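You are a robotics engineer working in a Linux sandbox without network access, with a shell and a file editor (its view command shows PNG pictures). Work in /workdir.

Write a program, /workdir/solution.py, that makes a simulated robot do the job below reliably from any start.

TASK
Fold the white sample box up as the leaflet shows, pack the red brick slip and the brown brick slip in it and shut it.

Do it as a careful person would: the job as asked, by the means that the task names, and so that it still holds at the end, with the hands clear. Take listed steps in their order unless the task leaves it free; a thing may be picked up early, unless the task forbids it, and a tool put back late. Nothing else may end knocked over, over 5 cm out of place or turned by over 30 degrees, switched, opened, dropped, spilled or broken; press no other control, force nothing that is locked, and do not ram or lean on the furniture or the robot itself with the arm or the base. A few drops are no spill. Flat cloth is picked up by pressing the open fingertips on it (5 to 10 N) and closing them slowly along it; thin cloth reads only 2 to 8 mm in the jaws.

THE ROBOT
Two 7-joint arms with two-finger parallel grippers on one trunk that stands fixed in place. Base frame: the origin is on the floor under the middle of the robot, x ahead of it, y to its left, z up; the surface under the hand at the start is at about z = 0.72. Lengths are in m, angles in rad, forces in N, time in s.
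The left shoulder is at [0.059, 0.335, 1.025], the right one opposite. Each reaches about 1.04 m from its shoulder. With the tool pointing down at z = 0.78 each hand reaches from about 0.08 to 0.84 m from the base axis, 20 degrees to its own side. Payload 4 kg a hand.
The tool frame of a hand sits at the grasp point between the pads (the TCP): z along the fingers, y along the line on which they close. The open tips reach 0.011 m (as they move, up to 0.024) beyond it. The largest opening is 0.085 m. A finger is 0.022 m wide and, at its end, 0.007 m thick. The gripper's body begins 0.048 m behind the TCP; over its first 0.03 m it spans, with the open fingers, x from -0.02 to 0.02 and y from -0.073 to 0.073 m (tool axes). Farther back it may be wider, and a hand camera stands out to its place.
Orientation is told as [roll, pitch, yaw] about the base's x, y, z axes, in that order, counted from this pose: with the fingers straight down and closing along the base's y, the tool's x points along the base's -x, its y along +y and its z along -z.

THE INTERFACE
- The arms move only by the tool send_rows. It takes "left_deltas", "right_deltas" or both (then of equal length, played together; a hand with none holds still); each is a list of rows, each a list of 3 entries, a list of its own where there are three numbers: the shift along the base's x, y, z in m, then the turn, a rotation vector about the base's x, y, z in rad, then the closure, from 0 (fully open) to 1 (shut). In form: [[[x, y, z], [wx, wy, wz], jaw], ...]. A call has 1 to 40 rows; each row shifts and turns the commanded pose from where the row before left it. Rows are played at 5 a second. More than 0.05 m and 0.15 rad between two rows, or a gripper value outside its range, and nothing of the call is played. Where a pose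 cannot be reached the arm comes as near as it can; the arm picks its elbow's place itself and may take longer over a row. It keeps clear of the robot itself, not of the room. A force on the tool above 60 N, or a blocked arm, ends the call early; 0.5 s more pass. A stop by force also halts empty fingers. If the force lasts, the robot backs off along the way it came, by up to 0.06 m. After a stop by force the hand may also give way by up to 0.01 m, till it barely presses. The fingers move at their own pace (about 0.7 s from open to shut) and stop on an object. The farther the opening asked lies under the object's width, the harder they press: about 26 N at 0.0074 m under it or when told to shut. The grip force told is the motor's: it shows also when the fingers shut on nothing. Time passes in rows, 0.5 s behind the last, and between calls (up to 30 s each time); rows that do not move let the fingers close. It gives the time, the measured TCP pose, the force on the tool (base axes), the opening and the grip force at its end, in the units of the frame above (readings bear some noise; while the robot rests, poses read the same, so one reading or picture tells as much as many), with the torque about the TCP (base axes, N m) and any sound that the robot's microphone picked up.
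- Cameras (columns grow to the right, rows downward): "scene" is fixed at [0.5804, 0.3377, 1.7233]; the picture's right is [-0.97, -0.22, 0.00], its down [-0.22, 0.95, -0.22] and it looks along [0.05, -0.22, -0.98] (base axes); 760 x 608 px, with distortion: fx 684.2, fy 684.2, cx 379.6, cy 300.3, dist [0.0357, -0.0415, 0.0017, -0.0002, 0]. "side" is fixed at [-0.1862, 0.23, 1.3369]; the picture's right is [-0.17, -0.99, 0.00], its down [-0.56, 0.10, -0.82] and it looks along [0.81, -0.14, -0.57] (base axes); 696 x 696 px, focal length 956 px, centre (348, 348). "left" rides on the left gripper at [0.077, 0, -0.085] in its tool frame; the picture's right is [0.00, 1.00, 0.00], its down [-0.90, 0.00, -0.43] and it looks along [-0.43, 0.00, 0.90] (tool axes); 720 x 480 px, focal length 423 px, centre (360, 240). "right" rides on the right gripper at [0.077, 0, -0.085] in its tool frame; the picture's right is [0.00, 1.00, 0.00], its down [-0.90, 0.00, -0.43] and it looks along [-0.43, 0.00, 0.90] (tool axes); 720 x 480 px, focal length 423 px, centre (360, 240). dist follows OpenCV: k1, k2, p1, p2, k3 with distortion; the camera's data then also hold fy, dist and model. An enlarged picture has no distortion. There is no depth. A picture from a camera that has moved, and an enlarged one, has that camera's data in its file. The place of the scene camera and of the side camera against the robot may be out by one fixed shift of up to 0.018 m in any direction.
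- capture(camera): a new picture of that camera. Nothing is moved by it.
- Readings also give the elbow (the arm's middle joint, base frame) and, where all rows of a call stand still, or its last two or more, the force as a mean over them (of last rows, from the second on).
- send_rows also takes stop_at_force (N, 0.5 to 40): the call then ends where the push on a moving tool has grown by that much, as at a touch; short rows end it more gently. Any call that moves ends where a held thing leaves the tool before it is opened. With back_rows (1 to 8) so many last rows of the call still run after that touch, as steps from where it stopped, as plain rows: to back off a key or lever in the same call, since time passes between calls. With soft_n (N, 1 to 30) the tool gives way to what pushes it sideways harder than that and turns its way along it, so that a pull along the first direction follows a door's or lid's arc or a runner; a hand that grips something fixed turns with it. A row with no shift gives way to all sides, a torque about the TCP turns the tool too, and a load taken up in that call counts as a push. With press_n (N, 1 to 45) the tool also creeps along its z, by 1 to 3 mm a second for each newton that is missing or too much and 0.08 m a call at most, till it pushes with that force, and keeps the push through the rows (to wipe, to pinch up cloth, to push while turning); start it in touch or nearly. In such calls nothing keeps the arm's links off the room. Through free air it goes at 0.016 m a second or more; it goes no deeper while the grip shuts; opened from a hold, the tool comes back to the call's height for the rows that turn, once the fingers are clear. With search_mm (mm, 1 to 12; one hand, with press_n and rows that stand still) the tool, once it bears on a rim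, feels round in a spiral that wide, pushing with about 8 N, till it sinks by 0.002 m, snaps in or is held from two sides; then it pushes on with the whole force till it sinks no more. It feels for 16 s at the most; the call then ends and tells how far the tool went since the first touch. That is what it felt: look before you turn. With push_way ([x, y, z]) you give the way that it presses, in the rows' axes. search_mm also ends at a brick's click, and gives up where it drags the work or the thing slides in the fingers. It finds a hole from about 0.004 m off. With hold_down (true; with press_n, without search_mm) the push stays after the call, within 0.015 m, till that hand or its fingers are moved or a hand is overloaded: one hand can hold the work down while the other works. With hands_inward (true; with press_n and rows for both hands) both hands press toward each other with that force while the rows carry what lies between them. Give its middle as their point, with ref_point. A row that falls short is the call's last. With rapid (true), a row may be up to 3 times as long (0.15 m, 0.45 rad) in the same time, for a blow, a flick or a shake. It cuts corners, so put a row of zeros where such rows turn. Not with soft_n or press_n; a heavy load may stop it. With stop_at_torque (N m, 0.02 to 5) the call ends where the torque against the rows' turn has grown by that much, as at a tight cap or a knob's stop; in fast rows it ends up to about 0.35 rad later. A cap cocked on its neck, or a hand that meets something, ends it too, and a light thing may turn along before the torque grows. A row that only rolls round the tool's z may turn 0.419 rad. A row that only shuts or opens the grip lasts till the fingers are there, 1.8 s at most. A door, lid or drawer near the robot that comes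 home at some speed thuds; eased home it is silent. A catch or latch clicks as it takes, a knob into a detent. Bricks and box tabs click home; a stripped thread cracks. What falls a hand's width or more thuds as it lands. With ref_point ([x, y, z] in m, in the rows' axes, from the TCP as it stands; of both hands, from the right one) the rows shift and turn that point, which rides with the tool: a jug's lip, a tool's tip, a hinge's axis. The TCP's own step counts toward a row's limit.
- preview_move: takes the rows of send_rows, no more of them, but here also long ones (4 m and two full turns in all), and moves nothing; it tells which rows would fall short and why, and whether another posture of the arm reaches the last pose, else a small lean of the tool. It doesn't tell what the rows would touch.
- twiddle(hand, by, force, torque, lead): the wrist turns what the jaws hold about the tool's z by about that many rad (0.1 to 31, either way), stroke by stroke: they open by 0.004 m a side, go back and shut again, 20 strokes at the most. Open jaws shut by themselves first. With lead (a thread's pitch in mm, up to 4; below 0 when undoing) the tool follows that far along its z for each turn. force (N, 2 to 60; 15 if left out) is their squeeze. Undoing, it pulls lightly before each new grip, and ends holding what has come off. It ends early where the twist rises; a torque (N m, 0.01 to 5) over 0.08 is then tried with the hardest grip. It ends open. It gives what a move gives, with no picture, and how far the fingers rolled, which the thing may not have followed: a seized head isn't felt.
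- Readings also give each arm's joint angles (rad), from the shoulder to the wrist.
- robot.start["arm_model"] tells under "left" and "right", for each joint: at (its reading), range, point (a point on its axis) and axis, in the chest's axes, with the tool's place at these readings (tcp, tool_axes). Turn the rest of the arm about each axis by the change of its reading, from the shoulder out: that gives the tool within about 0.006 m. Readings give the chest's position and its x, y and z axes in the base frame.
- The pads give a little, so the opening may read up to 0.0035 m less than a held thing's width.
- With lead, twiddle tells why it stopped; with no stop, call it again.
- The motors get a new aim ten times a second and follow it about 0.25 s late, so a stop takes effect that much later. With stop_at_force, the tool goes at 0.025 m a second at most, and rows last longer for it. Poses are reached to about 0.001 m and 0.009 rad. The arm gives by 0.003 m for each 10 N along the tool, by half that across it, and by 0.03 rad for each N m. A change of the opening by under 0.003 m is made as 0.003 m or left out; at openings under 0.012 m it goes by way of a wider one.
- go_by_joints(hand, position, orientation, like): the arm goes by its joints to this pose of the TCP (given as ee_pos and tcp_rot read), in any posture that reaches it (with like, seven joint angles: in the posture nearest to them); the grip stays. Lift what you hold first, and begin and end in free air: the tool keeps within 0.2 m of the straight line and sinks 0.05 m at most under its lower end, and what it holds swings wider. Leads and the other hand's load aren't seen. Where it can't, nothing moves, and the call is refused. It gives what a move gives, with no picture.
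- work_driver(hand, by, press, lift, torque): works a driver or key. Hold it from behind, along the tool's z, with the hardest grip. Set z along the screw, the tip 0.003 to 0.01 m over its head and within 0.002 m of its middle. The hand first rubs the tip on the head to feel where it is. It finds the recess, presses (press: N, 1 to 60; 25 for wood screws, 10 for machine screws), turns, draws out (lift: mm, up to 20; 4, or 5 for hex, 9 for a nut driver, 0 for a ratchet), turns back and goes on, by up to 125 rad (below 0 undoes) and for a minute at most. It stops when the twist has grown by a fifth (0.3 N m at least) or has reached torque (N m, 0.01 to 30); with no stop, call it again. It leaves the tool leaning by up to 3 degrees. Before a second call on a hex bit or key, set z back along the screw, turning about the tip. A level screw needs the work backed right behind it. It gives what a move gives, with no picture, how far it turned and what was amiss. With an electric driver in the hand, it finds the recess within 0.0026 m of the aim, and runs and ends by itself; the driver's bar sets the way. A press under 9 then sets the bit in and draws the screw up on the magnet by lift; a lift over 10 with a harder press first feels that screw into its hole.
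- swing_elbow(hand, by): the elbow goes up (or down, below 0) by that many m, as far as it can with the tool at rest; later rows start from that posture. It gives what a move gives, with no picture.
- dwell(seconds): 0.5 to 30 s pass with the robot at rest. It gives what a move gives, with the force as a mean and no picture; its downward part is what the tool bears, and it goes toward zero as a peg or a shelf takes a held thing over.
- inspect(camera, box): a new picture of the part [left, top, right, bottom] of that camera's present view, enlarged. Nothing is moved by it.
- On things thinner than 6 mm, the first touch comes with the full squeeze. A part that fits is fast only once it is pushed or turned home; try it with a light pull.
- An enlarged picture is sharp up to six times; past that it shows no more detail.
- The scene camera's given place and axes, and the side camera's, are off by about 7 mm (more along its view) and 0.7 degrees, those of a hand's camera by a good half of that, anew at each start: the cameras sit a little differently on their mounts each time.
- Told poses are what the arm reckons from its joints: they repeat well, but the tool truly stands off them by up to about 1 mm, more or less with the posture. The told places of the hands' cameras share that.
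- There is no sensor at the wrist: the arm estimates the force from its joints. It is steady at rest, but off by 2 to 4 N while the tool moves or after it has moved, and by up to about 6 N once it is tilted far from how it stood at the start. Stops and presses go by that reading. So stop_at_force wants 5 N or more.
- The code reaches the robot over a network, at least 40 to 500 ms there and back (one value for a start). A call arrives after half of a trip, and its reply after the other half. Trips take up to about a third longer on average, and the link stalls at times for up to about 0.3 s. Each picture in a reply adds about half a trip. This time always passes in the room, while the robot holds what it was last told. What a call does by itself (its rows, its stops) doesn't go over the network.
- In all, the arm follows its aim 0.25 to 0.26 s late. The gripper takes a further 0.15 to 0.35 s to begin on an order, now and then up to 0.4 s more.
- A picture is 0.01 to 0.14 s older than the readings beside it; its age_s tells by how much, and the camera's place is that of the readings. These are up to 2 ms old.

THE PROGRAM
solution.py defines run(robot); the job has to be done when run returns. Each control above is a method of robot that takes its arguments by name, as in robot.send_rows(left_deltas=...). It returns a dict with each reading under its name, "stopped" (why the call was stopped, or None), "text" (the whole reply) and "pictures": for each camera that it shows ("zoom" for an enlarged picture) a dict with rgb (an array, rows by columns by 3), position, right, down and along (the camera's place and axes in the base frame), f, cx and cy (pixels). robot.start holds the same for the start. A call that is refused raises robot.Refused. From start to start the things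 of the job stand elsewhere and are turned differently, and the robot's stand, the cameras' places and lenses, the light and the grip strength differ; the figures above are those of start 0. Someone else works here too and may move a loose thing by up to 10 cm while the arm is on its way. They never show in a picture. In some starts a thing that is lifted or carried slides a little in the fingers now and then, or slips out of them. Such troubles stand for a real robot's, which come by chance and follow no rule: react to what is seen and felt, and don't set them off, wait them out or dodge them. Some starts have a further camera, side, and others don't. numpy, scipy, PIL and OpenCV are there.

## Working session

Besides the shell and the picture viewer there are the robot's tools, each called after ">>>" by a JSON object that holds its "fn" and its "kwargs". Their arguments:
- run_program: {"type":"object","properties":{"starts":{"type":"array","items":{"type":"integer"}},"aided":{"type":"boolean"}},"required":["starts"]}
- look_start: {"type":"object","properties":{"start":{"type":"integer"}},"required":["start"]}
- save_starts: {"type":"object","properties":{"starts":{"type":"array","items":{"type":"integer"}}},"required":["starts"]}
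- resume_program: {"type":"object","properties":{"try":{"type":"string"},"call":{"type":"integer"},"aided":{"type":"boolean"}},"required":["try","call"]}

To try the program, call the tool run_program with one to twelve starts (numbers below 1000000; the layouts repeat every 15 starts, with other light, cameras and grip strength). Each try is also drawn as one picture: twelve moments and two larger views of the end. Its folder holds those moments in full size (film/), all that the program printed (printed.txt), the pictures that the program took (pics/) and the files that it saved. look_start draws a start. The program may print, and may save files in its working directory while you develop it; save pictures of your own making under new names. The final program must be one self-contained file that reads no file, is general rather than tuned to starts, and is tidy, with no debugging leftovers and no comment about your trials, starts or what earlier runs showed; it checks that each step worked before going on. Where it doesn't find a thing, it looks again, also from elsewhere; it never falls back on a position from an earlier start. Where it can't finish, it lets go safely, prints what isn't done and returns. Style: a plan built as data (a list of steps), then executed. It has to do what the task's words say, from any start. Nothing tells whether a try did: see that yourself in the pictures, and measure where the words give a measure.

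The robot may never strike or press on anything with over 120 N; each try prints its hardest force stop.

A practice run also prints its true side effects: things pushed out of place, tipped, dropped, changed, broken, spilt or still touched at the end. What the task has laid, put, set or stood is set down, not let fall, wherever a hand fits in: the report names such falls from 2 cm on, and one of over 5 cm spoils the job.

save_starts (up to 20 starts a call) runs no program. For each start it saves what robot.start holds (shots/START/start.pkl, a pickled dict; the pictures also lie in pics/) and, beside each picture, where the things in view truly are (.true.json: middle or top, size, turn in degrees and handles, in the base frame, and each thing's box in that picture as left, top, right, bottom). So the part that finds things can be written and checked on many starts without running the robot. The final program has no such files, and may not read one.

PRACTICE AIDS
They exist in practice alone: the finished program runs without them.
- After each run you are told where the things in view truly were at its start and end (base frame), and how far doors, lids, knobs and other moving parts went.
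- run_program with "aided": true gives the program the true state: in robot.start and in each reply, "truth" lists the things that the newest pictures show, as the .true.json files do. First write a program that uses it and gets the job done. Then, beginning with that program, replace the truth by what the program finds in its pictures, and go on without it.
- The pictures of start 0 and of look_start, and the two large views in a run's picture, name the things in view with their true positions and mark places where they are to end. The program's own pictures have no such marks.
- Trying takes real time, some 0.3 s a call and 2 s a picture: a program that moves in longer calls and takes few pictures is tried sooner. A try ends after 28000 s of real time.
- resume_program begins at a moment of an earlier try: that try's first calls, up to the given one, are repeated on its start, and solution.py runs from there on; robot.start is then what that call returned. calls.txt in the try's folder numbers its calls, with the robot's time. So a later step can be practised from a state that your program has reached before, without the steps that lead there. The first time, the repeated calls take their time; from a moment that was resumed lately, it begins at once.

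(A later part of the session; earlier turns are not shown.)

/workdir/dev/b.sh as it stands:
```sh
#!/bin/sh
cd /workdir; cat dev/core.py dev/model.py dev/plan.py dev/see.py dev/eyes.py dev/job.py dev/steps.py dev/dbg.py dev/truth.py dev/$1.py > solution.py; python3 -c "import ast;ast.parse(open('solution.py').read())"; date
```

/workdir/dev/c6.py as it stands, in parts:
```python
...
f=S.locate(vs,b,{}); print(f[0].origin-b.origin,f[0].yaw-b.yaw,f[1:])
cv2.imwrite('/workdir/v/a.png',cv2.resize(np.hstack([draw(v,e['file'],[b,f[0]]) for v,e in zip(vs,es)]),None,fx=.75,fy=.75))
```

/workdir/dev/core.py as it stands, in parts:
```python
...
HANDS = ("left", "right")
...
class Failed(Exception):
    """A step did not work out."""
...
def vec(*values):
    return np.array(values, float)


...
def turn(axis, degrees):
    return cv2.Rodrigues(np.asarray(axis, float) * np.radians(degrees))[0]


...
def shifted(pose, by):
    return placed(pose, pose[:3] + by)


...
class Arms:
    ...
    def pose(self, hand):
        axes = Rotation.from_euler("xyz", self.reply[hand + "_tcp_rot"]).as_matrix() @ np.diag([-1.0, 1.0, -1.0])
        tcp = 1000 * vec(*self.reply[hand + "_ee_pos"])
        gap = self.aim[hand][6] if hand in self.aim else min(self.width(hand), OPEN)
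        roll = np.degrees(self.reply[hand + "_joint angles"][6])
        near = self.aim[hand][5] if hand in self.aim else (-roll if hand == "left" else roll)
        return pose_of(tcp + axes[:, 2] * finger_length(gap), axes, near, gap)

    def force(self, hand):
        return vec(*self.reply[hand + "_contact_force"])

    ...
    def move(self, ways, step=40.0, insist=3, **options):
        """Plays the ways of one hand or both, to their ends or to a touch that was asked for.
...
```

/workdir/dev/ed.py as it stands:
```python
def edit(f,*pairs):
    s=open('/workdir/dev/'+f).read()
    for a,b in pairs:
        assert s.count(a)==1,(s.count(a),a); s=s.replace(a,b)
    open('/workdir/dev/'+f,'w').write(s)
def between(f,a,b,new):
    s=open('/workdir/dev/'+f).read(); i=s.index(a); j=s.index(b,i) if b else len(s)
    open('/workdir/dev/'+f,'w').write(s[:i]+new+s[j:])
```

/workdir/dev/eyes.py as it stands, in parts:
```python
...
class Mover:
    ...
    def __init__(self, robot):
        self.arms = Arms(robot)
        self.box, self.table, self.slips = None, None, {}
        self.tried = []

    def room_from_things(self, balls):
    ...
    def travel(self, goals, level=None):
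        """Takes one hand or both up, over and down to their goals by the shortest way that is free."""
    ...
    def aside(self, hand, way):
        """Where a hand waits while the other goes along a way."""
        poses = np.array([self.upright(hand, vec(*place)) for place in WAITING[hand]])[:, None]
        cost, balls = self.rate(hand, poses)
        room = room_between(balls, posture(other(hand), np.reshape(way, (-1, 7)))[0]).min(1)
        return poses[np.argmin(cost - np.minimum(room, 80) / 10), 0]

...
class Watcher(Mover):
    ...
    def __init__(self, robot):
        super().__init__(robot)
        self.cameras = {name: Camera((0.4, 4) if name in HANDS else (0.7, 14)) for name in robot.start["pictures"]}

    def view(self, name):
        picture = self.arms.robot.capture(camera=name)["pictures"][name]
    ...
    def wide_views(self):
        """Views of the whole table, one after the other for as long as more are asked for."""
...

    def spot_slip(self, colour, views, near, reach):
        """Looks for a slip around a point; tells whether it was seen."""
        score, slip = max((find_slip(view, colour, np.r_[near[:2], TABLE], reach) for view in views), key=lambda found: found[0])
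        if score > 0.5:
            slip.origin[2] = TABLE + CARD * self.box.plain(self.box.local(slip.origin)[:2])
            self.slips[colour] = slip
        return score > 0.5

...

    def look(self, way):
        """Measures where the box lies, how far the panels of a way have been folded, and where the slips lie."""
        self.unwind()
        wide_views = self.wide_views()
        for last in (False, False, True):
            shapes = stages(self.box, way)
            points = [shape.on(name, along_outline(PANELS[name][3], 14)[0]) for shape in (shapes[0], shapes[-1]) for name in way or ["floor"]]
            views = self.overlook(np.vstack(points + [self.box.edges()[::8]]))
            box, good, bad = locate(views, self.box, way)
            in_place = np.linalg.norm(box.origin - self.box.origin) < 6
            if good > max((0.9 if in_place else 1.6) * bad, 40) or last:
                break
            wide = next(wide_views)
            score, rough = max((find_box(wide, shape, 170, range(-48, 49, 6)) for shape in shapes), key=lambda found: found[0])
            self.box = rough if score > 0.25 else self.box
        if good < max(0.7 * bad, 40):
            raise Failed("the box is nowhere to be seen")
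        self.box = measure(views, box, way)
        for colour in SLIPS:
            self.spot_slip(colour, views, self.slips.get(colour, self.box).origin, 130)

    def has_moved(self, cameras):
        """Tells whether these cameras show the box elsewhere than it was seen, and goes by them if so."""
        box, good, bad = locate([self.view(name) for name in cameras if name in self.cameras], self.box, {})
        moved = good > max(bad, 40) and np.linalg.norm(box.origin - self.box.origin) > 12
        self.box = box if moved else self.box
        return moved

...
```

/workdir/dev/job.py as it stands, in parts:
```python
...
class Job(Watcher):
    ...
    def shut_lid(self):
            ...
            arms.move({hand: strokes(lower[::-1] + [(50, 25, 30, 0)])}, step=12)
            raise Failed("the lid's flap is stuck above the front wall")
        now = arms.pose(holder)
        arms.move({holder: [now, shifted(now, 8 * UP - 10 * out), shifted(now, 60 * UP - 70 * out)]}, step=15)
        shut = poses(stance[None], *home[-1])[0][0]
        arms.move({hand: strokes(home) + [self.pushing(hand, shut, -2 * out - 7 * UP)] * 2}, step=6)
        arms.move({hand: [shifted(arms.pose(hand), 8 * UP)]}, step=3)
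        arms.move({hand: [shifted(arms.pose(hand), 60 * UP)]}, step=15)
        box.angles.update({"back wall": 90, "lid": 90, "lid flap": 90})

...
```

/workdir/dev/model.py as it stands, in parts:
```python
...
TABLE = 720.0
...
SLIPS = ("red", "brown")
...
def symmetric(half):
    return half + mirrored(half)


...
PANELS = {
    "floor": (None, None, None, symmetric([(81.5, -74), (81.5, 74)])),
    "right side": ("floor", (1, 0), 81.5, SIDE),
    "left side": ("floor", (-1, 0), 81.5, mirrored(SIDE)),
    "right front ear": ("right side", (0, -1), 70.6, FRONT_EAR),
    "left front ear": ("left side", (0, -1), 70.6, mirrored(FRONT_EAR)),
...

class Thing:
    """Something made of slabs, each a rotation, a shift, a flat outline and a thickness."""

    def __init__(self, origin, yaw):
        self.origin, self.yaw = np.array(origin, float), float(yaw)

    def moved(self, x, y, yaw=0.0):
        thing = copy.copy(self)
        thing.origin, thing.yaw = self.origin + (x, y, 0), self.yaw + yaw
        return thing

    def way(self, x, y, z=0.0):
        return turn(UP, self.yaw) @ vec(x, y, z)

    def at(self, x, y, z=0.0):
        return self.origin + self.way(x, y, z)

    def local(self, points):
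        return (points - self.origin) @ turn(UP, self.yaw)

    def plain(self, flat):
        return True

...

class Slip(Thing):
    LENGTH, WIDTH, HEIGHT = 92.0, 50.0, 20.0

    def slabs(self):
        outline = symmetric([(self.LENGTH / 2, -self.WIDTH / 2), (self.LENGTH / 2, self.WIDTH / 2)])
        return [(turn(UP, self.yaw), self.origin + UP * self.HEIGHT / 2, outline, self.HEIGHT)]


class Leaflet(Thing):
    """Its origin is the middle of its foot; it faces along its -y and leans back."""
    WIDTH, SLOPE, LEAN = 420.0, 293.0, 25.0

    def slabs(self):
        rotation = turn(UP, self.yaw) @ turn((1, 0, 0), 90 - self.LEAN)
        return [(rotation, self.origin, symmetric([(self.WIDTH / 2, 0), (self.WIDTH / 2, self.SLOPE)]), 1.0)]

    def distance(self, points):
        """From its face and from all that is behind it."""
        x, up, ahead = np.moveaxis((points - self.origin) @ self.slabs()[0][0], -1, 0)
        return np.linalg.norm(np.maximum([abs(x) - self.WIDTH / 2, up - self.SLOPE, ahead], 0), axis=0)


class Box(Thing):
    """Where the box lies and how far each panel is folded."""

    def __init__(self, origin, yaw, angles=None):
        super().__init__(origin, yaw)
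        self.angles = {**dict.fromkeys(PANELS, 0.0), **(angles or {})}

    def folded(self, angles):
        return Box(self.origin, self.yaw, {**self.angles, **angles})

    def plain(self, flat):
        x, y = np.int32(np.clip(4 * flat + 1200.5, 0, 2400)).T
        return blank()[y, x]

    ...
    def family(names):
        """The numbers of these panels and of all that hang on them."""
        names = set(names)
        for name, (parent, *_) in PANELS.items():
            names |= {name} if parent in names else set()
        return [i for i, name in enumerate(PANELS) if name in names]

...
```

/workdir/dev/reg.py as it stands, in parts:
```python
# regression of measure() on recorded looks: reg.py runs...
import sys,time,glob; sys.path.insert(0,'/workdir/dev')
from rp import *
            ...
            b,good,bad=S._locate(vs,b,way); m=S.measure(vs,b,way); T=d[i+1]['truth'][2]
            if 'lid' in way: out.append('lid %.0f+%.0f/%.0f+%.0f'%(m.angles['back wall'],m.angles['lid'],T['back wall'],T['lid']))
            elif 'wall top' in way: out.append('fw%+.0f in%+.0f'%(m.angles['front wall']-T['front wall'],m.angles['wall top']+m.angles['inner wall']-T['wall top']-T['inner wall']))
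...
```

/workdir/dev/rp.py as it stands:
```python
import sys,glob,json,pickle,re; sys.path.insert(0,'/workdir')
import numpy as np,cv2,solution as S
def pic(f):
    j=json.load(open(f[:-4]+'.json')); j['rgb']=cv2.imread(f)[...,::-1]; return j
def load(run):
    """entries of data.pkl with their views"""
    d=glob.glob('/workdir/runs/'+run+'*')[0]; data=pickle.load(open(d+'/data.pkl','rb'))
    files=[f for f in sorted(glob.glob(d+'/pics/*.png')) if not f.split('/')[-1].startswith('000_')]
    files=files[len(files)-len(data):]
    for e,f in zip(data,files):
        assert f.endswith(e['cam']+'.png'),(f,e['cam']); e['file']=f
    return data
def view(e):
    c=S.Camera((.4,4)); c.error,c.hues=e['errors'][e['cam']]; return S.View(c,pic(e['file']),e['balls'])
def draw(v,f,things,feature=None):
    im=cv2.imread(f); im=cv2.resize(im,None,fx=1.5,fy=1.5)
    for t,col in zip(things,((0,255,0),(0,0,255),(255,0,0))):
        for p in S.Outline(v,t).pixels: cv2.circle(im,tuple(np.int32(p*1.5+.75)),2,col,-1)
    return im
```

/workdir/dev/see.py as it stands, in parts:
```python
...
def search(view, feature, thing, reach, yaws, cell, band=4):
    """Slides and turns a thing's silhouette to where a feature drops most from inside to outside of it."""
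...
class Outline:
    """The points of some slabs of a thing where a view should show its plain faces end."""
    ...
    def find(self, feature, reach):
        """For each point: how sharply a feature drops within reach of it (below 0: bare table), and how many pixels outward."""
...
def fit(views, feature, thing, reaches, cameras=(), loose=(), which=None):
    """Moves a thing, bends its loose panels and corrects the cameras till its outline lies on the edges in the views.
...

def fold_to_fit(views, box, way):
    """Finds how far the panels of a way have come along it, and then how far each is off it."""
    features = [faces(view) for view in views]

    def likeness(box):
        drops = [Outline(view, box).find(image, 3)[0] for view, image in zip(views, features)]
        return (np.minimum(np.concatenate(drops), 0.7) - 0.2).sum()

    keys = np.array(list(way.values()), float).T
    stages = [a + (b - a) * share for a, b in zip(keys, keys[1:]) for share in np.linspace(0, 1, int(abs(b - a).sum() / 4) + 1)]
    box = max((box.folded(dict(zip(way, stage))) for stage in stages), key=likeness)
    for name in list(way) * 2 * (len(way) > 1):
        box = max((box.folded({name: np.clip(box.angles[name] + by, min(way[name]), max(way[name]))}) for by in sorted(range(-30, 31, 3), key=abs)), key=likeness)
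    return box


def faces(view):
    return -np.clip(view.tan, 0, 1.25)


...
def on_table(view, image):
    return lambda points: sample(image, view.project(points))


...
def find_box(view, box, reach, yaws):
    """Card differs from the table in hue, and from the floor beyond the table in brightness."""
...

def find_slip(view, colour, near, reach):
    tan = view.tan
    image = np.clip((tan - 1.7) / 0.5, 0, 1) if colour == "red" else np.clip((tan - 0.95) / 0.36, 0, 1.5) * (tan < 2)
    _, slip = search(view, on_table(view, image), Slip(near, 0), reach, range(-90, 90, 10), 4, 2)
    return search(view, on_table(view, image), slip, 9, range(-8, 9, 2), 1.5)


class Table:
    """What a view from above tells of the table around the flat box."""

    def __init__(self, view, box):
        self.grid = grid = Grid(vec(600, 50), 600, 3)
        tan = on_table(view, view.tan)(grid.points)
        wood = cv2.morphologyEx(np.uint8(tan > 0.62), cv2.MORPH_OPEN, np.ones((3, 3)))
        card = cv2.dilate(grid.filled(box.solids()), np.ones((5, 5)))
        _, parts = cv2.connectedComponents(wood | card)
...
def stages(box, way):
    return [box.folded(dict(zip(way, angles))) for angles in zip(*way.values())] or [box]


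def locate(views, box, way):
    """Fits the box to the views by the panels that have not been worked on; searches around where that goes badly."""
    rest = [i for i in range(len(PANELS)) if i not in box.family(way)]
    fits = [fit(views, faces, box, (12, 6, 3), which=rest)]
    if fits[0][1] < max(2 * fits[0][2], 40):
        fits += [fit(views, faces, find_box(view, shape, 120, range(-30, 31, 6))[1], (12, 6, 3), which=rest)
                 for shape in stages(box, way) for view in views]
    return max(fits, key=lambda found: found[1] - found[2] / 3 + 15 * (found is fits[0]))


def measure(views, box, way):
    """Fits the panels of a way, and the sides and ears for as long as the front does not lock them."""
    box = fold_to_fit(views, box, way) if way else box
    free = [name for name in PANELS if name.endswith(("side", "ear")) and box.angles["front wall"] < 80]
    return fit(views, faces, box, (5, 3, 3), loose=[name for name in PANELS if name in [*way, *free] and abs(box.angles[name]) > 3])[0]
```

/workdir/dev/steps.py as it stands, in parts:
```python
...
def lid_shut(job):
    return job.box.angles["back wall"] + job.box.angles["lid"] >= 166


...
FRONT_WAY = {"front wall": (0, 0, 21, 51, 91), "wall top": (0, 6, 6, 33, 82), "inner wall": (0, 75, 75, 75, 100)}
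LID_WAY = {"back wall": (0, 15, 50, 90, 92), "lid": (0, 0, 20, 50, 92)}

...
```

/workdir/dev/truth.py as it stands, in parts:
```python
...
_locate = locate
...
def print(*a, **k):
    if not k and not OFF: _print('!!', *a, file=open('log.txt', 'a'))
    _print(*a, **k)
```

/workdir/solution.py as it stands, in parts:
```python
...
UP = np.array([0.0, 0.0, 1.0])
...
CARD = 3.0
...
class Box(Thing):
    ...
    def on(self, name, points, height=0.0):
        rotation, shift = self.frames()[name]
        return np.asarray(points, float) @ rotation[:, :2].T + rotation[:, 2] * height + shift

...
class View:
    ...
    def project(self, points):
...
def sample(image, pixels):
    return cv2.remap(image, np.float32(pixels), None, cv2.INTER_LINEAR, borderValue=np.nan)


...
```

```bash
cd /workdir; cat > /tmp/r2.py <<'E'
import sys,time,resource; sys.path.insert(0,'/workdir/dev')
from rp import *
S.OFF=True
d=load('066_start175')
ims=[]
for i in [i for i,e in enumerate(d) if e['call'] in (233,238)]:
    vs=[view(e) for e in d[i:i+2]]; b=S.Box(*d[i]['belief']); b,g,bad=S._locate(vs,b,S.LID_WAY); print(b.origin,b.yaw,g,bad,d[i]['truth'][:2])
    F=[S.faces(v) for v in vs]
    for bw,l,lf in ((15,0,90),(50,20,90),(51,44,90),(51,44,67),(70,35,90),(90,20,90),(90,50,90),(92,70,90),(90,90,90)):
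        bb=b.folded({'back wall':bw,'lid':l,'lid flap':lf}); dr=np.concatenate([S.Outline(v,bb).find(f,3)[0] for v,f in zip(vs,F)])
        print(bw,l,lf,len(dr),(dr>.3).sum(),(dr<0).sum(),round((np.minimum(dr,.7)-.2).sum(),1))
    m=S.measure(vs,b,S.LID_WAY); print(m.angles['back wall'],m.angles['lid'])
    for v,e in zip(vs,d[i:i+2]):
        t=np.nan_to_num(v.tan,nan=-1); im=np.uint8(np.clip(t*120+60,0,255)); im=cv2.cvtColor(im,cv2.COLOR_GRAY2BGR)
        for th,col in ((m,(0,0,255)),(b.folded({'back wall':51,'lid':44,'lid flap':67}),(0,255,0))):
            for p in S.Outline(v,th).pixels: cv2.circle(im,tuple(np.int32(p)),2,col,-1)
        ims.append(im)
cv2.imwrite('/workdir/v/a.png',np.vstack([np.hstack(ims[:2]),np.hstack(ims[2:])]))
E
OMP_NUM_THREADS=1 timeout 500 python3 /tmp/r2.py
```

```text
[391.40721218  -1.68037418 720.        ] -59.64401929309897 76 37 (array([378.,  -7., 720.]), -60.0)
15 0 90 386 73 101 -77.1
50 20 90 395 65 143 -105.1
51 44 90 324 74 127 -79.4
51 44 67 313 74 127 -77.2
70 35 90 258 87 50 -17.2
90 20 90 261 98 8 7.8
90 50 90 266 98 10 4.8
92 70 90 254 98 12 7.7
90 90 90 290 99 11 0.9
68.5814130585688 41.79591405734723
[378.13629349  -9.57285174 720.        ] -59.41745842618511 111 111 (array([378.,  -7., 720.]), -60.0)
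15 0 90 403 131 106 -50.5
50 20 90 360 172 57 4.0
51 44 90 293 236 1 79.5
51 44 67 289 236 1 80.9
70 35 90 238 90 3 8.0
90 20 90 244 90 7 2.7
90 50 90 250 90 3 4.6
92 70 90 256 92 6 3.5
90 90 90 284 117 5 16.3
52.01866196847079 44.78265577523152
```

View /workdir/v/a.png

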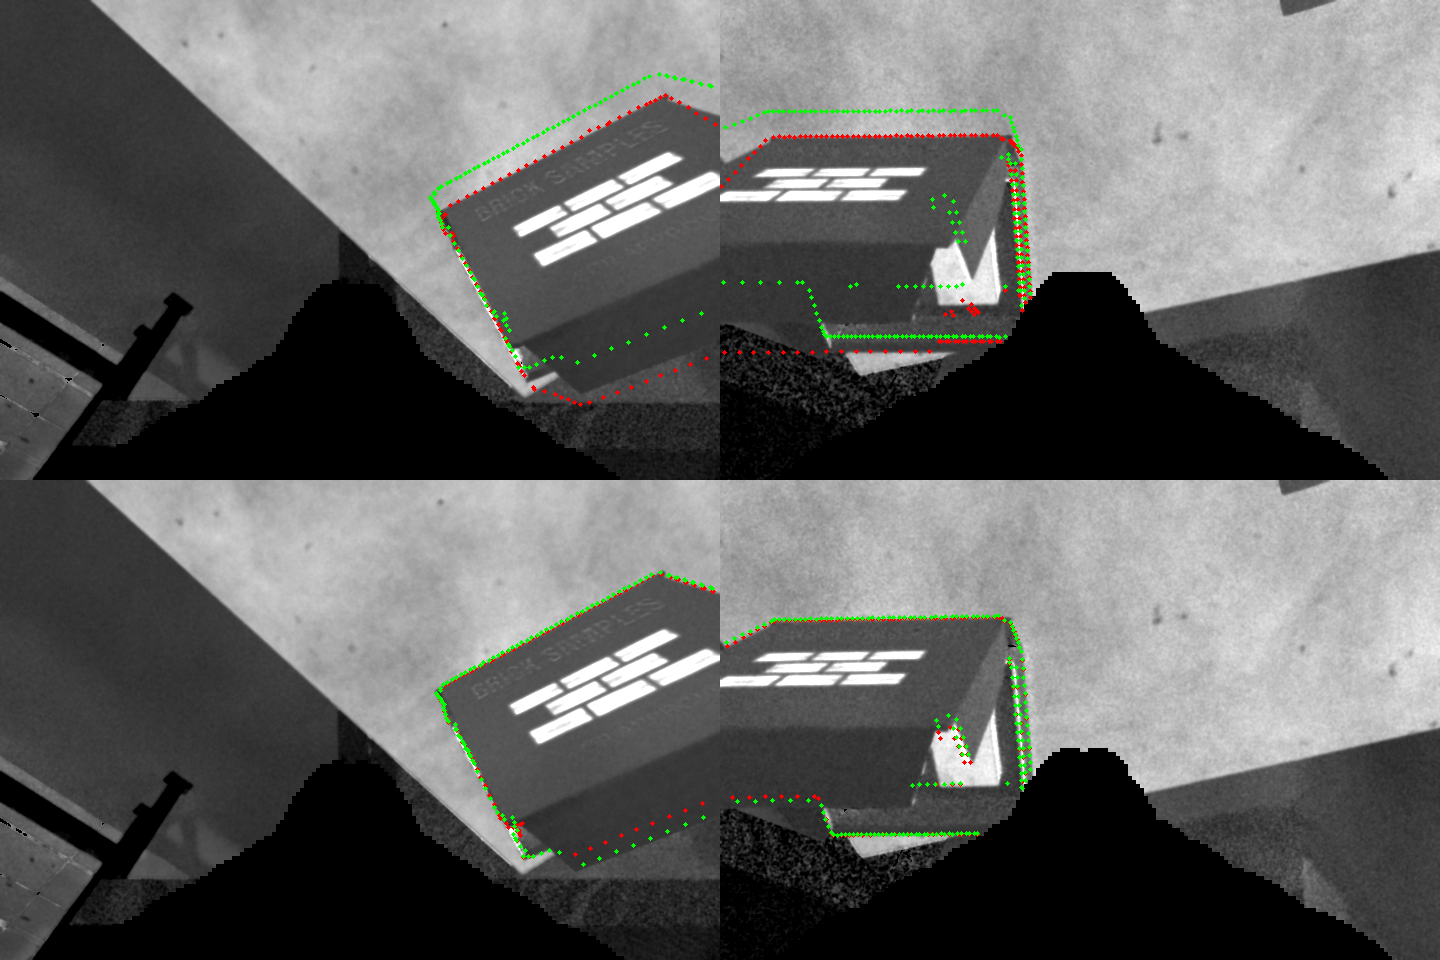

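```bash
cd /workdir/dev; cat > /tmp/e.py <<'E'
import sys; sys.path.insert(0,'/workdir/dev')
from ed import *
between('see.py','def locate(',None,'''def measure(views, box, way):
    """Fits the panels of a way, and the sides and ears for as long as the front does not lock them."""
    box = fold_to_fit(views, box, way) if way else box
    free = [name for name in PANELS if name.endswith(("side", "ear")) and box.angles["front wall"] < 80]
    return fit(views, faces, box, (5, 3, 3), loose=[name for name in PANELS if name in [*way, *free] and abs(box.angles[name]) > 3])


def locate(views, box, way):
    """Places the box by the panels that have not been worked on, and measures it; searches around where that goes badly."""
    rest = [i for i in range(len(PANELS)) if i not in box.family(way)]
    places = [fit(views, faces, box, (12, 6, 3), which=rest)[0]]
    fits = [measure(views, places[0], way)]
    for shape, view in itertools.product(stages(box, way), views):
        if any(good > max(2 * bad, 40) for _, good, bad in fits):
            break
        place = fit(views, faces, find_box(view, shape, 120, range(-30, 31, 6))[1], (12, 6, 3), which=rest)[0]
        if all(np.linalg.norm(place.origin - known.origin) > 3 for known in places):
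            places.append(place)
            fits.append(measure(views, place, way))
    return max(fits, key=lambda found: found[1] - found[2] / 3 + 15 * (found is fits[0]))
''')
edit('eyes.py',('self.box = measure(views, box, way)','self.box = box'))
edit('steps.py',('"lid": (0, 0, 20, 50, 92)','"lid": (0, 0, 40, 55, 92)'))
E
python3 /tmp/e.py; cd ..; dev/b.sh e2; cat > dev/reg.py <<'E'
# regression of locate() on recorded looks: reg.py runs...
import sys,time,glob; sys.path.insert(0,'/workdir/dev')
from rp import *
S.OFF=True
for run in sys.argv[1:]:
    d=load(run); out=[]; mv=[]; t0=time.time()
    for i,e in enumerate(d[:-1]):
        if e['by'][:2]==['overlook','look'] and e['cam']=='left' and e['truth']:
            vs=[view(x) for x in d[i:i+2]]; b=S.Box(*e['belief']); way=e['way']; way=S.LID_WAY if 'lid' in way else way
            m,good,bad=S._locate(vs,b,way); o,y,T=d[i+1]['truth']; s='%.0f:%d/%d'%(np.linalg.norm(m.origin-o),good,bad)
            if 'lid' in way: s+='(%.0f+%.0f/%.0f+%.0f)'%(m.angles['back wall'],m.angles['lid'],T['back wall'],T['lid'])
            elif 'wall top' in way: s+='(fw%+.0f)'%(m.angles['front wall']-T['front wall'])
            elif way: k=list(way)[0]; s+='(%+.0f)'%(m.angles[k]-T[k])
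            out.append(s)
        if e['by'][0]=='has_moved' and d[i-1]['by'][0]!='has_moved' and e['truth']:
            vs=[view(x) for x in d[i:i+2] if x['by'][0]=='has_moved']; b=S.Box(*e['belief']); m,good,bad=S._locate(vs,b,{})
            if np.linalg.norm(m.origin-b.origin)>5 or good<1.2*bad: mv.append('%.0f:%d/%d'%(np.linalg.norm(m.origin-b.origin),good,bad))
    print(run[-3:],'%.0fs'%(time.time()-t0),*out,'\n   moved',*mv,flush=True)
E
export OMP_NUM_THREADS=1; (timeout 570 python3 dev/reg.py 066_start241 066_start175 066_start120 066_start139 066_start156 > /tmp/a1 2>&1 &) ; timeout 570 python3 dev/reg.py 066_start192 066_start209 066_start213 066_start264 063_start1 > /tmp/a2 2>&1; sleep 5; cat /tmp/a1 /tmp/a2
```

```text
241 91s 4:246/67(-1) 2:252/61(+0) 3:288/82(-4) 2:289/98(+2) 3:307/99(+1) 3:270/112(-0) 2:248/100(fw-8) 2:199/112(fw-3) 3:240/138 3:239/140 2:248/142 3:257/131 2:322/83(-1) 1:353/105(+2) 1:337/94(+1) 3:236/144(8+6/10+4) 2:137/71(76+36/90+92) 2:158/135(88+96/88+94) 
   moved 1:166/139 5:196/62 6:68/26 4:73/99 2:87/118
175 96s 2:304/27(-0) 2:290/34(+0) 3:325/43(-2) 2:341/60(+1) 2:378/36(-1) 2:352/52(-0) 2:365/25(fw-5) 2:220/44(fw-0) 1:340/80 1:336/76 2:333/70 1:351/61 1:389/29(+1) 1:439/46(+2) 2:359/34(+1) 2:348/44(13+0/10+4) 3:237/55(52+45/51+44) 3:241/50(52+45/51+44) 3:232/54(52+45/51+44) 3:189/103(92+85/90+92) 
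   moved
120 29s 1:222/12(+0) 1:283/39(+0) 1:326/53(-1) 1:332/16(+1) 1:318/22(+1) 1:339/19(-1) 2:355/10(fw-1) 2:242/36(fw-1) 2:275/62 2:274/60 2:252/56 2:262/70 2:359/87(+1) 3:251/38(+0) 2:332/82(+0) 3:266/71(11+3/13+0) 3:175/63(90+86/90+92) 
   moved
192 38s 3:241/64 1:269/28(+0) 3:203/87(-1) 2:299/77(-6) 2:265/61(-1) 3:253/84(+1) 3:322/56(-5) 2:255/53(fw-6) 2:207/63(fw-1) 2:216/98 1:246/102 1:233/111 1:222/90 2:252/156(+1) 2:210/82(+2) 2:260/57(-5) 2:227/101(9+3/12+0) 2:147/85(93+86/90+91) 
   moved
209 38s 1:241/36 1:267/9(-0) 1:254/46(-1) 1:287/18(-1) 0:283/11(+1) 2:340/18(+2) 1:369/24(-1) 1:370/13(fw-0) 0:296/24(fw-1) 2:245/39 2:250/40 2:258/23 2:218/85 2:326/80(+1) 1:313/51(+0) 2:304/51(+0) 2:283/31(13+0/13+0) 3:129/84(90+92/90+92) 
   moved
213 34s 1:217/81(-1) 3:230/31(-0) 2:213/37(+0) 2:258/45(-3) 2:289/85(+0) 2:331/64(+1) 2:330/41(-1) 2:260/45(fw-5) 1:218/58(fw-1) 1:302/99 1:318/85 1:313/98 2:201/118 1:274/97(+0) 1:306/42(-8) 1:249/69(+1) 2:288/69(-3) 1:254/92(13+0/12+1) 3:205/45(92+84/90+92) 
   moved
264 28s 1:273/22(-0) 1:216/14(+0) 0:342/12(-1) 0:340/8(+1) 1:351/15(+1) 1:411/22(-1) 1:263/8(fw-1) 1:241/12(fw+1) 0:302/46 0:316/26 1:320/29 1:304/38 0:303/22 0:378/31(-1) 2:473/41(+1) 1:338/17(-3) 0:350/28(13+0/12+1) 1:242/69(90+88/90+92) 
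   moved
rt1 76s 2:186/36 1:307/45(+0) 1:252/46(+0) 1:301/76(+0) 2:318/79(+0) 2:357/56(+0) 1:335/63(+0) 1:303/27(fw+1) 0:228/60(fw-1) 1:386/61 1:392/71 1:376/64 0:348/64(-0) 2:358/81(+2) 1:341/72(+2) 1:362/62(11+3/12+0) 2:200/104(91+91/90+92) 2:166/100(90+92/87+94) 2:189/107(88+87/87+94) 1:160/87(87+92/87+94) 
   moved
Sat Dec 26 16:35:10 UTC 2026
```

```bash
cd /workdir/dev; cat > /tmp/e.py <<'E'
import sys; sys.path.insert(0,'/workdir/dev')
from ed import *
between('see.py','def fold_to_fit(','def faces(','''def fold_to_fit(views, box, way):
    """Finds how far the panels of a way have come along it, and how far each is off it; in doubt they stay as believed."""
    features = [faces(view) for view in views]

    def likeness(shape):
        drops = [Outline(view, shape).find(image, 3)[0] for view, image in zip(views, features)]
        return (np.minimum(np.concatenate(drops), 0.7) - 0.2).sum()

    keys = np.array(list(way.values()), float).T
    steps = [a + (b - a) * share for a, b in zip(keys, keys[1:]) for share in np.linspace(0, 1, int(abs(b - a).sum() / 4) + 1)]
    best = max((box.folded(dict(zip(way, angles))) for angles in steps), key=likeness)
    for name in list(way) * 2 * (len(way) > 1):
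        bends = [np.clip(best.angles[name] + by, min(way[name]), max(way[name])) for by in sorted(range(-30, 31, 3), key=abs)]
        best = max((best.folded({name: bend}) for bend in bends), key=likeness)
    if DBG: print('   ', list(way)[0], [round(box.angles[k]) for k in way], [round(best.angles[k]) for k in way], 'gain %.0f' % (likeness(best) - likeness(box)))
    return best if likeness(best) > likeness(box) + 5 * (len(box.family(way)) - 1) else box


''')
E
python3 /tmp/e.py; cd ..; dev/b.sh e2; cat > /tmp/r4.py <<'E'
import sys,time,glob; sys.path.insert(0,'/workdir/dev')
from rp import *
S.OFF=True; S.DBG=True
for run in sys.argv[1:]:
    d=load(run)
    for i,e in enumerate(d[:-1]):
        if e['by'][:2]==['overlook','look'] and e['cam']=='left' and e['truth'] and 'lid' in e['way'] and e['belief'][2]['back wall']>20:
            vs=[view(x) for x in d[i:i+2]]; b=S.Box(*e['belief']); way=S.LID_WAY
            m,good,bad=S._locate(vs,b,way); o,y,T=d[i+1]['truth']; s='%.0f:%d/%d'%(np.linalg.norm(m.origin-o),good,bad)
            print(run,s,'(%.0f+%.0f/%.0f+%.0f)'%(m.angles['back wall'],m.angles['lid'],T['back wall'],T['lid']),flush=True)
E
export OMP_NUM_THREADS=1; (timeout 570 python3 /tmp/r4.py 066_start241 066_start175 066_start120 066_start139  > /tmp/a1 2>&1 &) ; timeout 570 python3 /tmp/r4.py 066_start156 066_start192 066_start209 066_start213 066_start264 064_start69 064_start52 064_start35 064_start86 > /tmp/a2 2>&1; sleep 25; cat /tmp/a1 /tmp/a2
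```

```text
    back wall [90, 90] [92, 88] gain 1
    back wall [50, 40] [65, 43] gain 34
    back wall [90, 55] [68, 47] gain 11
    back wall [90, 55] [72, 42] gain 16
066_start241 3:149/148 (91+84/90+92)
    back wall [90, 90] [86, 92] gain 3
    back wall [50, 40] [86, 92] gain 48
    back wall [90, 55] [87, 57] gain 2
    back wall [90, 55] [90, 55] gain 0
066_start241 2:158/138 (89+95/88+94)
    back wall [90, 90] [69, 87] gain 29
    back wall [0, 0] [68, 35] gain 92
    back wall [0, 0] [66, 72] gain 52
    back wall [50, 40] [53, 41] gain 18
066_start175 3:236/55 (52+45/51+44)
    back wall [90, 90] [57, 72] gain 23
    back wall [0, 0] [48, 68] gain 89
    back wall [0, 0] [66, 72] gain 53
    back wall [50, 40] [53, 41] gain 25
066_start175 3:241/50 (52+45/51+44)
    back wall [90, 90] [69, 87] gain 29
    back wall [0, 0] [59, 52] gain 83
    back wall [0, 0] [66, 71] gain 53
    back wall [15, 0] [65, 46] gain 100
    back wall [50, 40] [71, 38] gain 25
    back wall [50, 40] [53, 89] gain 13
    back wall [90, 55] [76, 76] gain 10
    back wall [92, 92] [53, 44] gain 67
066_start175 3:232/54 (52+45/51+44)
    back wall [90, 90] [92, 88] gain 1
066_start175 3:178/84 (91+87/90+92)
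    back wall [90, 90] [92, 84] gain 21
066_start120 3:175/63 (90+86/90+92)
    back wall [90, 90] [86, 91] gain 10
066_start139 4:187/57 (87+91/87+93)
) 
   moved
    back wall [90, 90] [89, 89] gain 3
066_start156 1:242/88 (89+89/87+94)
    back wall [90, 90] [92, 86] gain 1
    back wall [50, 40] [92, 92] gain 72
066_start192 2:147/87 (93+90/90+91)
    back wall [90, 90] [86, 92] gain 2
    back wall [0, 0] [50, 40] gain 37
    back wall [0, 0] [92, 88] gain 28
    back wall [50, 40] [91, 37] gain 81
066_start209 3:139/88 (90+69/90+92)
    back wall [90, 90] [92, 84] gain 7
066_start213 1:142/69 (92+90/90+92)
    back wall [90, 90] [92, 88] gain 4
066_start264 1:253/64 (90+91/90+92)
    back wall [90, 90] [92, 84] gain -3
064_start69 4:142/70 (88+90/87+92)
    back wall [92, 92] [92, 84] gain 7
    back wall [0, 0] [92, 84] gain 93
064_start69 4:185/81 (88+85/87+92)
    back wall [92, 92] [92, 84] gain 14
064_start69 2:144/70 (88+92/87+92)
    back wall [90, 90] [92, 84] gain 5
064_start52 3:143/67 (91+90/90+92)
    back wall [90, 90] [92, 88] gain -2
    back wall [50, 40] [92, 88] gain 37
    back wall [50, 40] [80, 92] gain 61
    back wall [90, 55] [92, 88] gain 10
064_start35 2:194/109 (93+87/90+92)
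    back wall [92, 92] [92, 88] gain 1
    back wall [50, 40] [92, 88] gain 57
    back wall [90, 55] [92, 84] gain 8
064_start35 3:184/154 (96+88/90+92)
    back wall [92, 92] [92, 88] gain 1
    back wall [50, 40] [92, 84] gain 79
    back wall [50, 40] [92, 88] gain 56
    back wall [90, 55] [89, 88] gain 13
064_start35 2:201/126 (95+90/90+92)
    back wall [90, 90] [92, 84] gain -1
    back wall [90, 55] [86, 92] gain 48
064_start86 3:161/87 (88+90/87+94)
    back wall [92, 92] [92, 84] gain 1
    back wall [90, 55] [46, 36] gain 26
    back wall [90, 55] [89, 88] gain 57
064_start86 3:127/82 (88+92/87+94)
    back wall [92, 92] [92, 88] gain 3
    back wall [0, 0] [92, 88] gain 95
    back wall [90, 55] [75, 52] gain 24
    back wall [90, 55] [86, 88] gain 30
    back wall [92, 92] [83, 92] gain 7
064_start86 1:147/76 (88+88/87+94)
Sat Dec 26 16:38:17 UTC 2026
```

```bash
cd /workdir; cat > /tmp/r5.py <<'E'
import sys,time,glob; sys.path.insert(0,'/workdir/dev')
from rp import *
from solution import *
S.OFF=True
def agree(views, box, up=0):
    flat = np.stack(np.meshgrid(np.arange(-66, 67, 1.5), np.arange(128, 238, 1.5)), -1)
    points = box.folded({"back wall": 90, "lid": 90}).on("lid", flat, -CARD / 2)+up*UP
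    a, b = (sample(view.light + 0 * view.hue, view.project(points)) for view in views)
    a, b = (image - cv2.GaussianBlur(np.nan_to_num(image,nan=np.nanmedian(image)), (0, 0), 8) for image in (a,b))
    best=[]
    for dx,dy in itertools.product(range(-5,6),repeat=2):
        p,q=a[5:-5,5:-5],np.roll(b,(dx,dy),(0,1))[5:-5,5:-5]; k=np.isfinite(p+q)
        best.append((np.corrcoef(p[k],q[k])[0,1],dx,dy,k.mean()))
    return max(best),a,b
ims=[]
for run in [f[14:-9] for f in sorted(glob.glob('/workdir/runs/06[3-9]*/data.pkl'))]:
    d=load(run) if 'start1/' not in run else None
    for i,e in enumerate(d[:-1]):
        if e['by'][:2]==['overlook','look'] and e['cam']=='left' and e['truth'] and 'lid' in e['way'] and e['belief'][2]['back wall']>20:
            vs=[view(x) for x in d[i:i+2]]; b=S.Box(*e['belief']); T=d[i+1]['truth'][2]
            r,a,b2=agree(vs,b); print(run,'%.0f+%.0f'%(T['back wall'],T['lid']),'%.2f %d %d %.2f'%r,'| 12 up %.2f'%agree(vs,b,12)[0][0],flush=True)
            ims.append(np.uint8(np.clip(np.nan_to_num(np.vstack([a,b2]))*200+128,0,255)))
while len(ims)%12: ims.append(ims[0]*0)
cv2.imwrite('/workdir/v/a.png',np.vstack([np.hstack(ims[i:i+12]) for i in range(0,len(ims),12)]))
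E
OMP_NUM_THREADS=1 python3 /tmp/r5.py 2>&1 | tail -40
```

```text
063_start1 90+92 0.93 1 -1 1.00 | 12 up 0.65
063_start1 87+94 0.93 2 0 0.83 | 12 up 0.19
063_start1 87+94 0.94 1 0 0.98 | 12 up 0.94
063_start1 87+94 0.96 1 -1 1.00 | 12 up 0.95
063_start2 90+91 0.85 -2 0 1.00 | 12 up 0.04
063_start2 90+91 0.85 -2 0 1.00 | 12 up 0.02
063_start8 90+91 0.88 -2 -1 1.00 | 12 up 0.05
064_start103 90+91 0.91 -1 -1 1.00 | 12 up 0.40
064_start103 90+91 0.92 -1 -1 1.00 | 12 up 0.37
064_start18 90+92 0.86 -2 -1 1.00 | 12 up 0.06
064_start35 90+92 0.90 -1 -1 1.00 | 12 up 0.66
064_start35 90+92 0.89 -1 -1 1.00 | 12 up 0.65
064_start35 90+92 0.88 -1 -2 1.00 | 12 up 0.64
064_start52 90+92 0.88 -3 -1 1.00 | 12 up 0.04
064_start69 87+92 0.93 0 0 1.00 | 12 up 0.17
064_start69 87+92 0.93 0 0 1.00 | 12 up 0.14
064_start69 87+92 0.93 0 0 1.00 | 12 up 0.18
064_start86 87+94 0.95 -1 0 1.00 | 12 up 0.03
064_start86 87+94 0.96 -1 0 1.00 | 12 up 0.07
064_start86 87+94 0.93 -1 0 1.00 | 12 up 0.14
066_start120 90+92 0.81 -3 -1 1.00 | 12 up 0.12
066_start139 87+93 0.99 0 0 1.00 | 12 up 0.23
066_start156 87+94 0.96 -1 -1 1.00 | 12 up 0.74
066_start175 51+44 0.11 -2 -5 1.00 | 12 up 0.17
066_start175 51+44 0.12 -2 -5 1.00 | 12 up 0.17
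066_start175 51+44 0.10 -2 -5 1.00 | 12 up 0.17
066_start175 90+92 0.94 -1 -2 0.95 | 12 up 0.72
066_start192 90+91 0.92 -4 -1 1.00 | 12 up 0.13
066_start209 90+92 0.91 -2 -1 1.00 | 12 up 0.04
066_start213 90+92 0.91 -3 0 1.00 | 12 up 0.04
066_start241 90+92 0.93 -2 -2 1.00 | 12 up 0.62
066_start241 88+94 0.88 -2 -4 1.00 | 12 up 0.38
066_start264 90+92 0.94 0 -1 1.00 | 12 up 0.72
```

View /workdir/v/a.png

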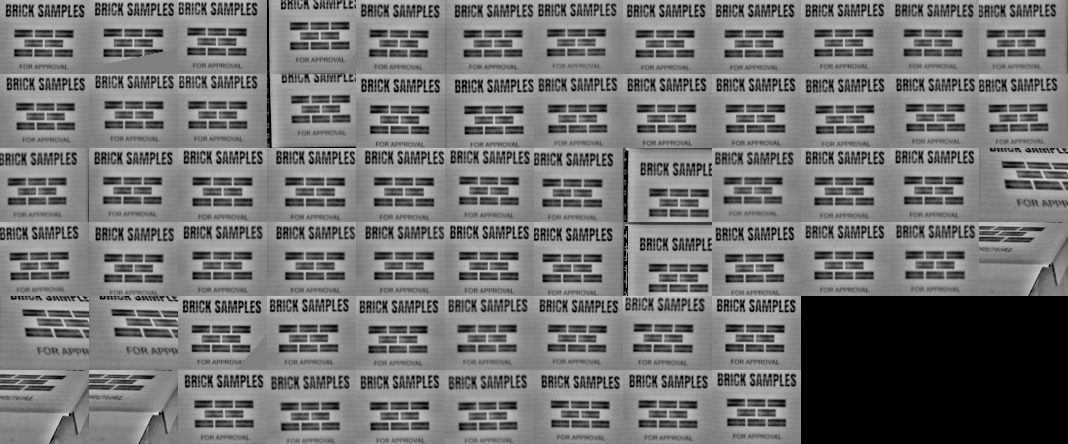

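```bash
cd /workdir/dev; cat > /tmp/e.py <<'E'
import sys; sys.path.insert(0,'/workdir/dev')
from ed import *
edit('see.py',("""    if DBG: print('   ', list(way)[0], [round(box.angles[k]) for k in way], [round(best.angles[k]) for k in way], 'gain %.0f' % (likeness(best) - likeness(box)))
""",""))
between('see.py','def find_slip(','class Table:','''def slipness(view, colour):
    tan = view.tan
    return np.clip((tan - 1.7) / 0.5, 0, 1) if colour == "red" else np.clip((tan - 0.95) / 0.36, 0, 1.5) * (tan < 2)


def find_slip(view, colour, slip, reach):
    feature = on_table(view, slipness(view, colour))
    _, slip = search(view, feature, slip, reach, range(-180 if any(slip.angles.values()) else 0, 180, 10), 4, 2)
    return search(view, feature, slip, 9, range(-8, 9, 2), 1.5)


def find_tilted_slip(views, colour, near):
    """Tries a slip flat, leaning and on its edge, and gives the one that suits all views best."""
    fits = []
    for (pitch, roll), view in itertools.product(((0, 0), (28, 0), (50, 0), (0, 25), (0, 60), (0, 90)), views):
        score, slip = find_slip(view, colour, Slip(near, 0, {"pitch": pitch, "roll": roll}), 70)
        if score > 0.3:
            slip, good, bad = fit(views, lambda view: slipness(view, colour), slip, (10, 6, 4), loose=slip.angles if pitch or roll else ())
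            fits.append((good / (good + bad + 10) + 0.08 * (pitch == roll == 0), slip))
    if not fits:
        raise Failed(f"the {colour} slip is not where it seemed to be")
    return max(fits, key=lambda found: found[0])[1]


def lid_lies_level(views, box):
    """Whether two views, laid onto the place of the shut lid, show the same print there."""
    flat = np.stack(np.meshgrid(np.arange(-66, 67, 1.5), np.arange(128, 238, 1.5)), -1)
    points = box.folded({"back wall": 90, "lid": 90}).on("lid", flat, -CARD / 2)
    plans = [sample(np.where(np.isnan(view.hue), np.nan, view.light), view.project(points)) for view in views]
    if np.isfinite(sum(plans)).mean() < 0.4:
        return False
    first, second = (np.nan_to_num(plan - cv2.GaussianBlur(np.nan_to_num(plan, nan=np.nanmedian(plan)), (0, 0), 8))
                     * np.isfinite(sum(plans)) for plan in plans)
    return cv2.matchTemplate(first, second[6:-6, 6:-6], cv2.TM_CCOEFF_NORMED).max() > 0.66


''')
between('model.py','class Thing:','    def moved(','''class Thing:
    """Something made of slabs, each a rotation, a shift, a flat outline and a thickness."""
    JOINTS = ()

    def __init__(self, origin, yaw, angles=None):
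        self.origin, self.yaw = np.array(origin, float), float(yaw)
        self.angles = {**dict.fromkeys(self.JOINTS, 0.0), **(angles or {})}

    def folded(self, angles):
        return type(self)(self.origin, self.yaw, {**self.angles, **angles})

''')
between('model.py','class Slip(','class Leaflet(','''class Slip(Thing):
    """Its origin lies under its middle, as low as its lowest corner."""
    LENGTH, WIDTH, HEIGHT = 92.0, 50.0, 20.0
    JOINTS = ("pitch", "roll")

    def slabs(self):
        rotation = turn(UP, self.yaw) @ turn((0, 1, 0), self.angles["pitch"]) @ turn((1, 0, 0), self.angles["roll"])
        middle = self.origin + UP * (abs(rotation[2]) @ (self.LENGTH, self.WIDTH, self.HEIGHT)) / 2
        return [(rotation, middle, symmetric([(self.LENGTH / 2, -self.WIDTH / 2), (self.LENGTH / 2, self.WIDTH / 2)]), self.HEIGHT)]

    def face(self):
        """The way that its upper face looks."""
        normal = self.slabs()[0][0][:, 2]
        return normal * np.copysign(1, normal[2])


''')
between('model.py','''    """Where the box lies and how far each panel is folded."""''','    def plain(self, flat):\n        x, y','''    """Where the box lies and how far each panel is folded."""
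    JOINTS = tuple(PANELS)

''')
between('eyes.py','    def spot_slip(','    def look(','''    def spot_slip(self, colour, views, near, reach, roll=0):
        """Looks for a slip around a point; tells whether it was seen."""
        slip = Slip(np.r_[near[:2], TABLE], 0, {"roll": roll})
        score, slip = max((find_slip(view, colour, slip, reach) for view in views), key=lambda found: found[0])
        if score > 0.5:
            self.slips[colour] = Slip(slip.origin + UP * CARD * self.box.plain(self.box.local(slip.origin)[:2]), slip.yaw)
        return score > 0.5

    def seek_slip(self, colour):
        """Looks all over the table for a slip whose place is not known."""
        for roll in (0, 90):
            if colour in self.slips or any(self.spot_slip(colour, [view], vec(500, 0), 380, roll) for view in self.wide_views()):
                return
            self.doubtful.add(colour)
        raise Failed(f"the {colour} slip is nowhere to be seen")

''')
edit('eyes.py',('''        self.tried = []
''','''        self.tried, self.chosen = [], None
'''),
('''for name in robot.start["pictures"]}
''','''for name in robot.start["pictures"]}
        self.views, self.doubtful = [], set()
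'''),
('''        self.box = box
        for colour in SLIPS:
            self.spot_slip(colour, views, self.slips.get(colour, self.box).origin, 130)
''','''        self.box, self.views = box, views
        for colour in SLIPS:
            self.spot_slip(colour, views, self.slips.get(colour, self.box).origin, 130)
'''))
between('eyes.py','    def has_moved(',None,'''    def has_moved(self, views):
        """Tells whether these views show the box elsewhere than it was seen, and goes by them if so."""
        box, good, bad = locate(views, self.box, {})
        moved = good > max(bad, 40) and np.linalg.norm(box.origin - self.box.origin) > 12
        self.box = box if moved else self.box
        return moved

    def approach(self, goals, way=None):
        """Takes the hands to their goals, and makes sure on the way that the things still lie where they were seen."""
        arms = self.arms
        lift = UP * max(TABLE + 95 - min(pose[2] for pose in goals.values()), 0)
        self.travel({hand: shifted(goals[hand], lift) if hand in goals else self.aside(hand, way) for hand in HANDS})
        if self.has_moved([self.view(hand) for hand in goals]):
            raise Failed("the box no longer lies where it was seen")
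        idle = {hand: arms.force(hand) for hand in goals}
        arms.move({hand: [pose] for hand, pose in goals.items()})
        if any((arms.force(hand) - idle[hand])[2] > 6.5 for hand in goals):
            self.doubtful.update(name for name, slip in self.slips.items()
                                 if any(np.linalg.norm(pose[:2] - slip.origin[:2]) < 150 for pose in goals.values()))
            raise Failed("something lies under the fingers")
''')
edit('steps.py',('''    return job.box.angles["back wall"] + job.box.angles["lid"] >= 166''','''    return lid_lies_level(job.views, job.box)'''))
E
python3 /tmp/e.py; grep -n "has_moved\|hinders\|free_places\|seek_slip" job.py
```

```text
316:    def free_places(self, colour, reach, twist=0):
329:        places, _, room = self.free_places(colour, 50)
340:            self.seek_slip(colour)
371:        if self.has_moved([hand, "scene"]) or arms.lower(hand, shifted(put, -4 * UP)) > 19:
387:        self.seek_slip(colour)
403:    def hinders(self, points, margin=0):
411:            self.seek_slip(colour)
413:            for twist in range(-90, 90, 15) if self.hinders(slip.edges(), margin) else ():
414:                places, edges, room = self.free_places(colour, 300, twist)
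416:                            for place in places[(room > 36) & ~self.hinders(edges, 30)]]
```

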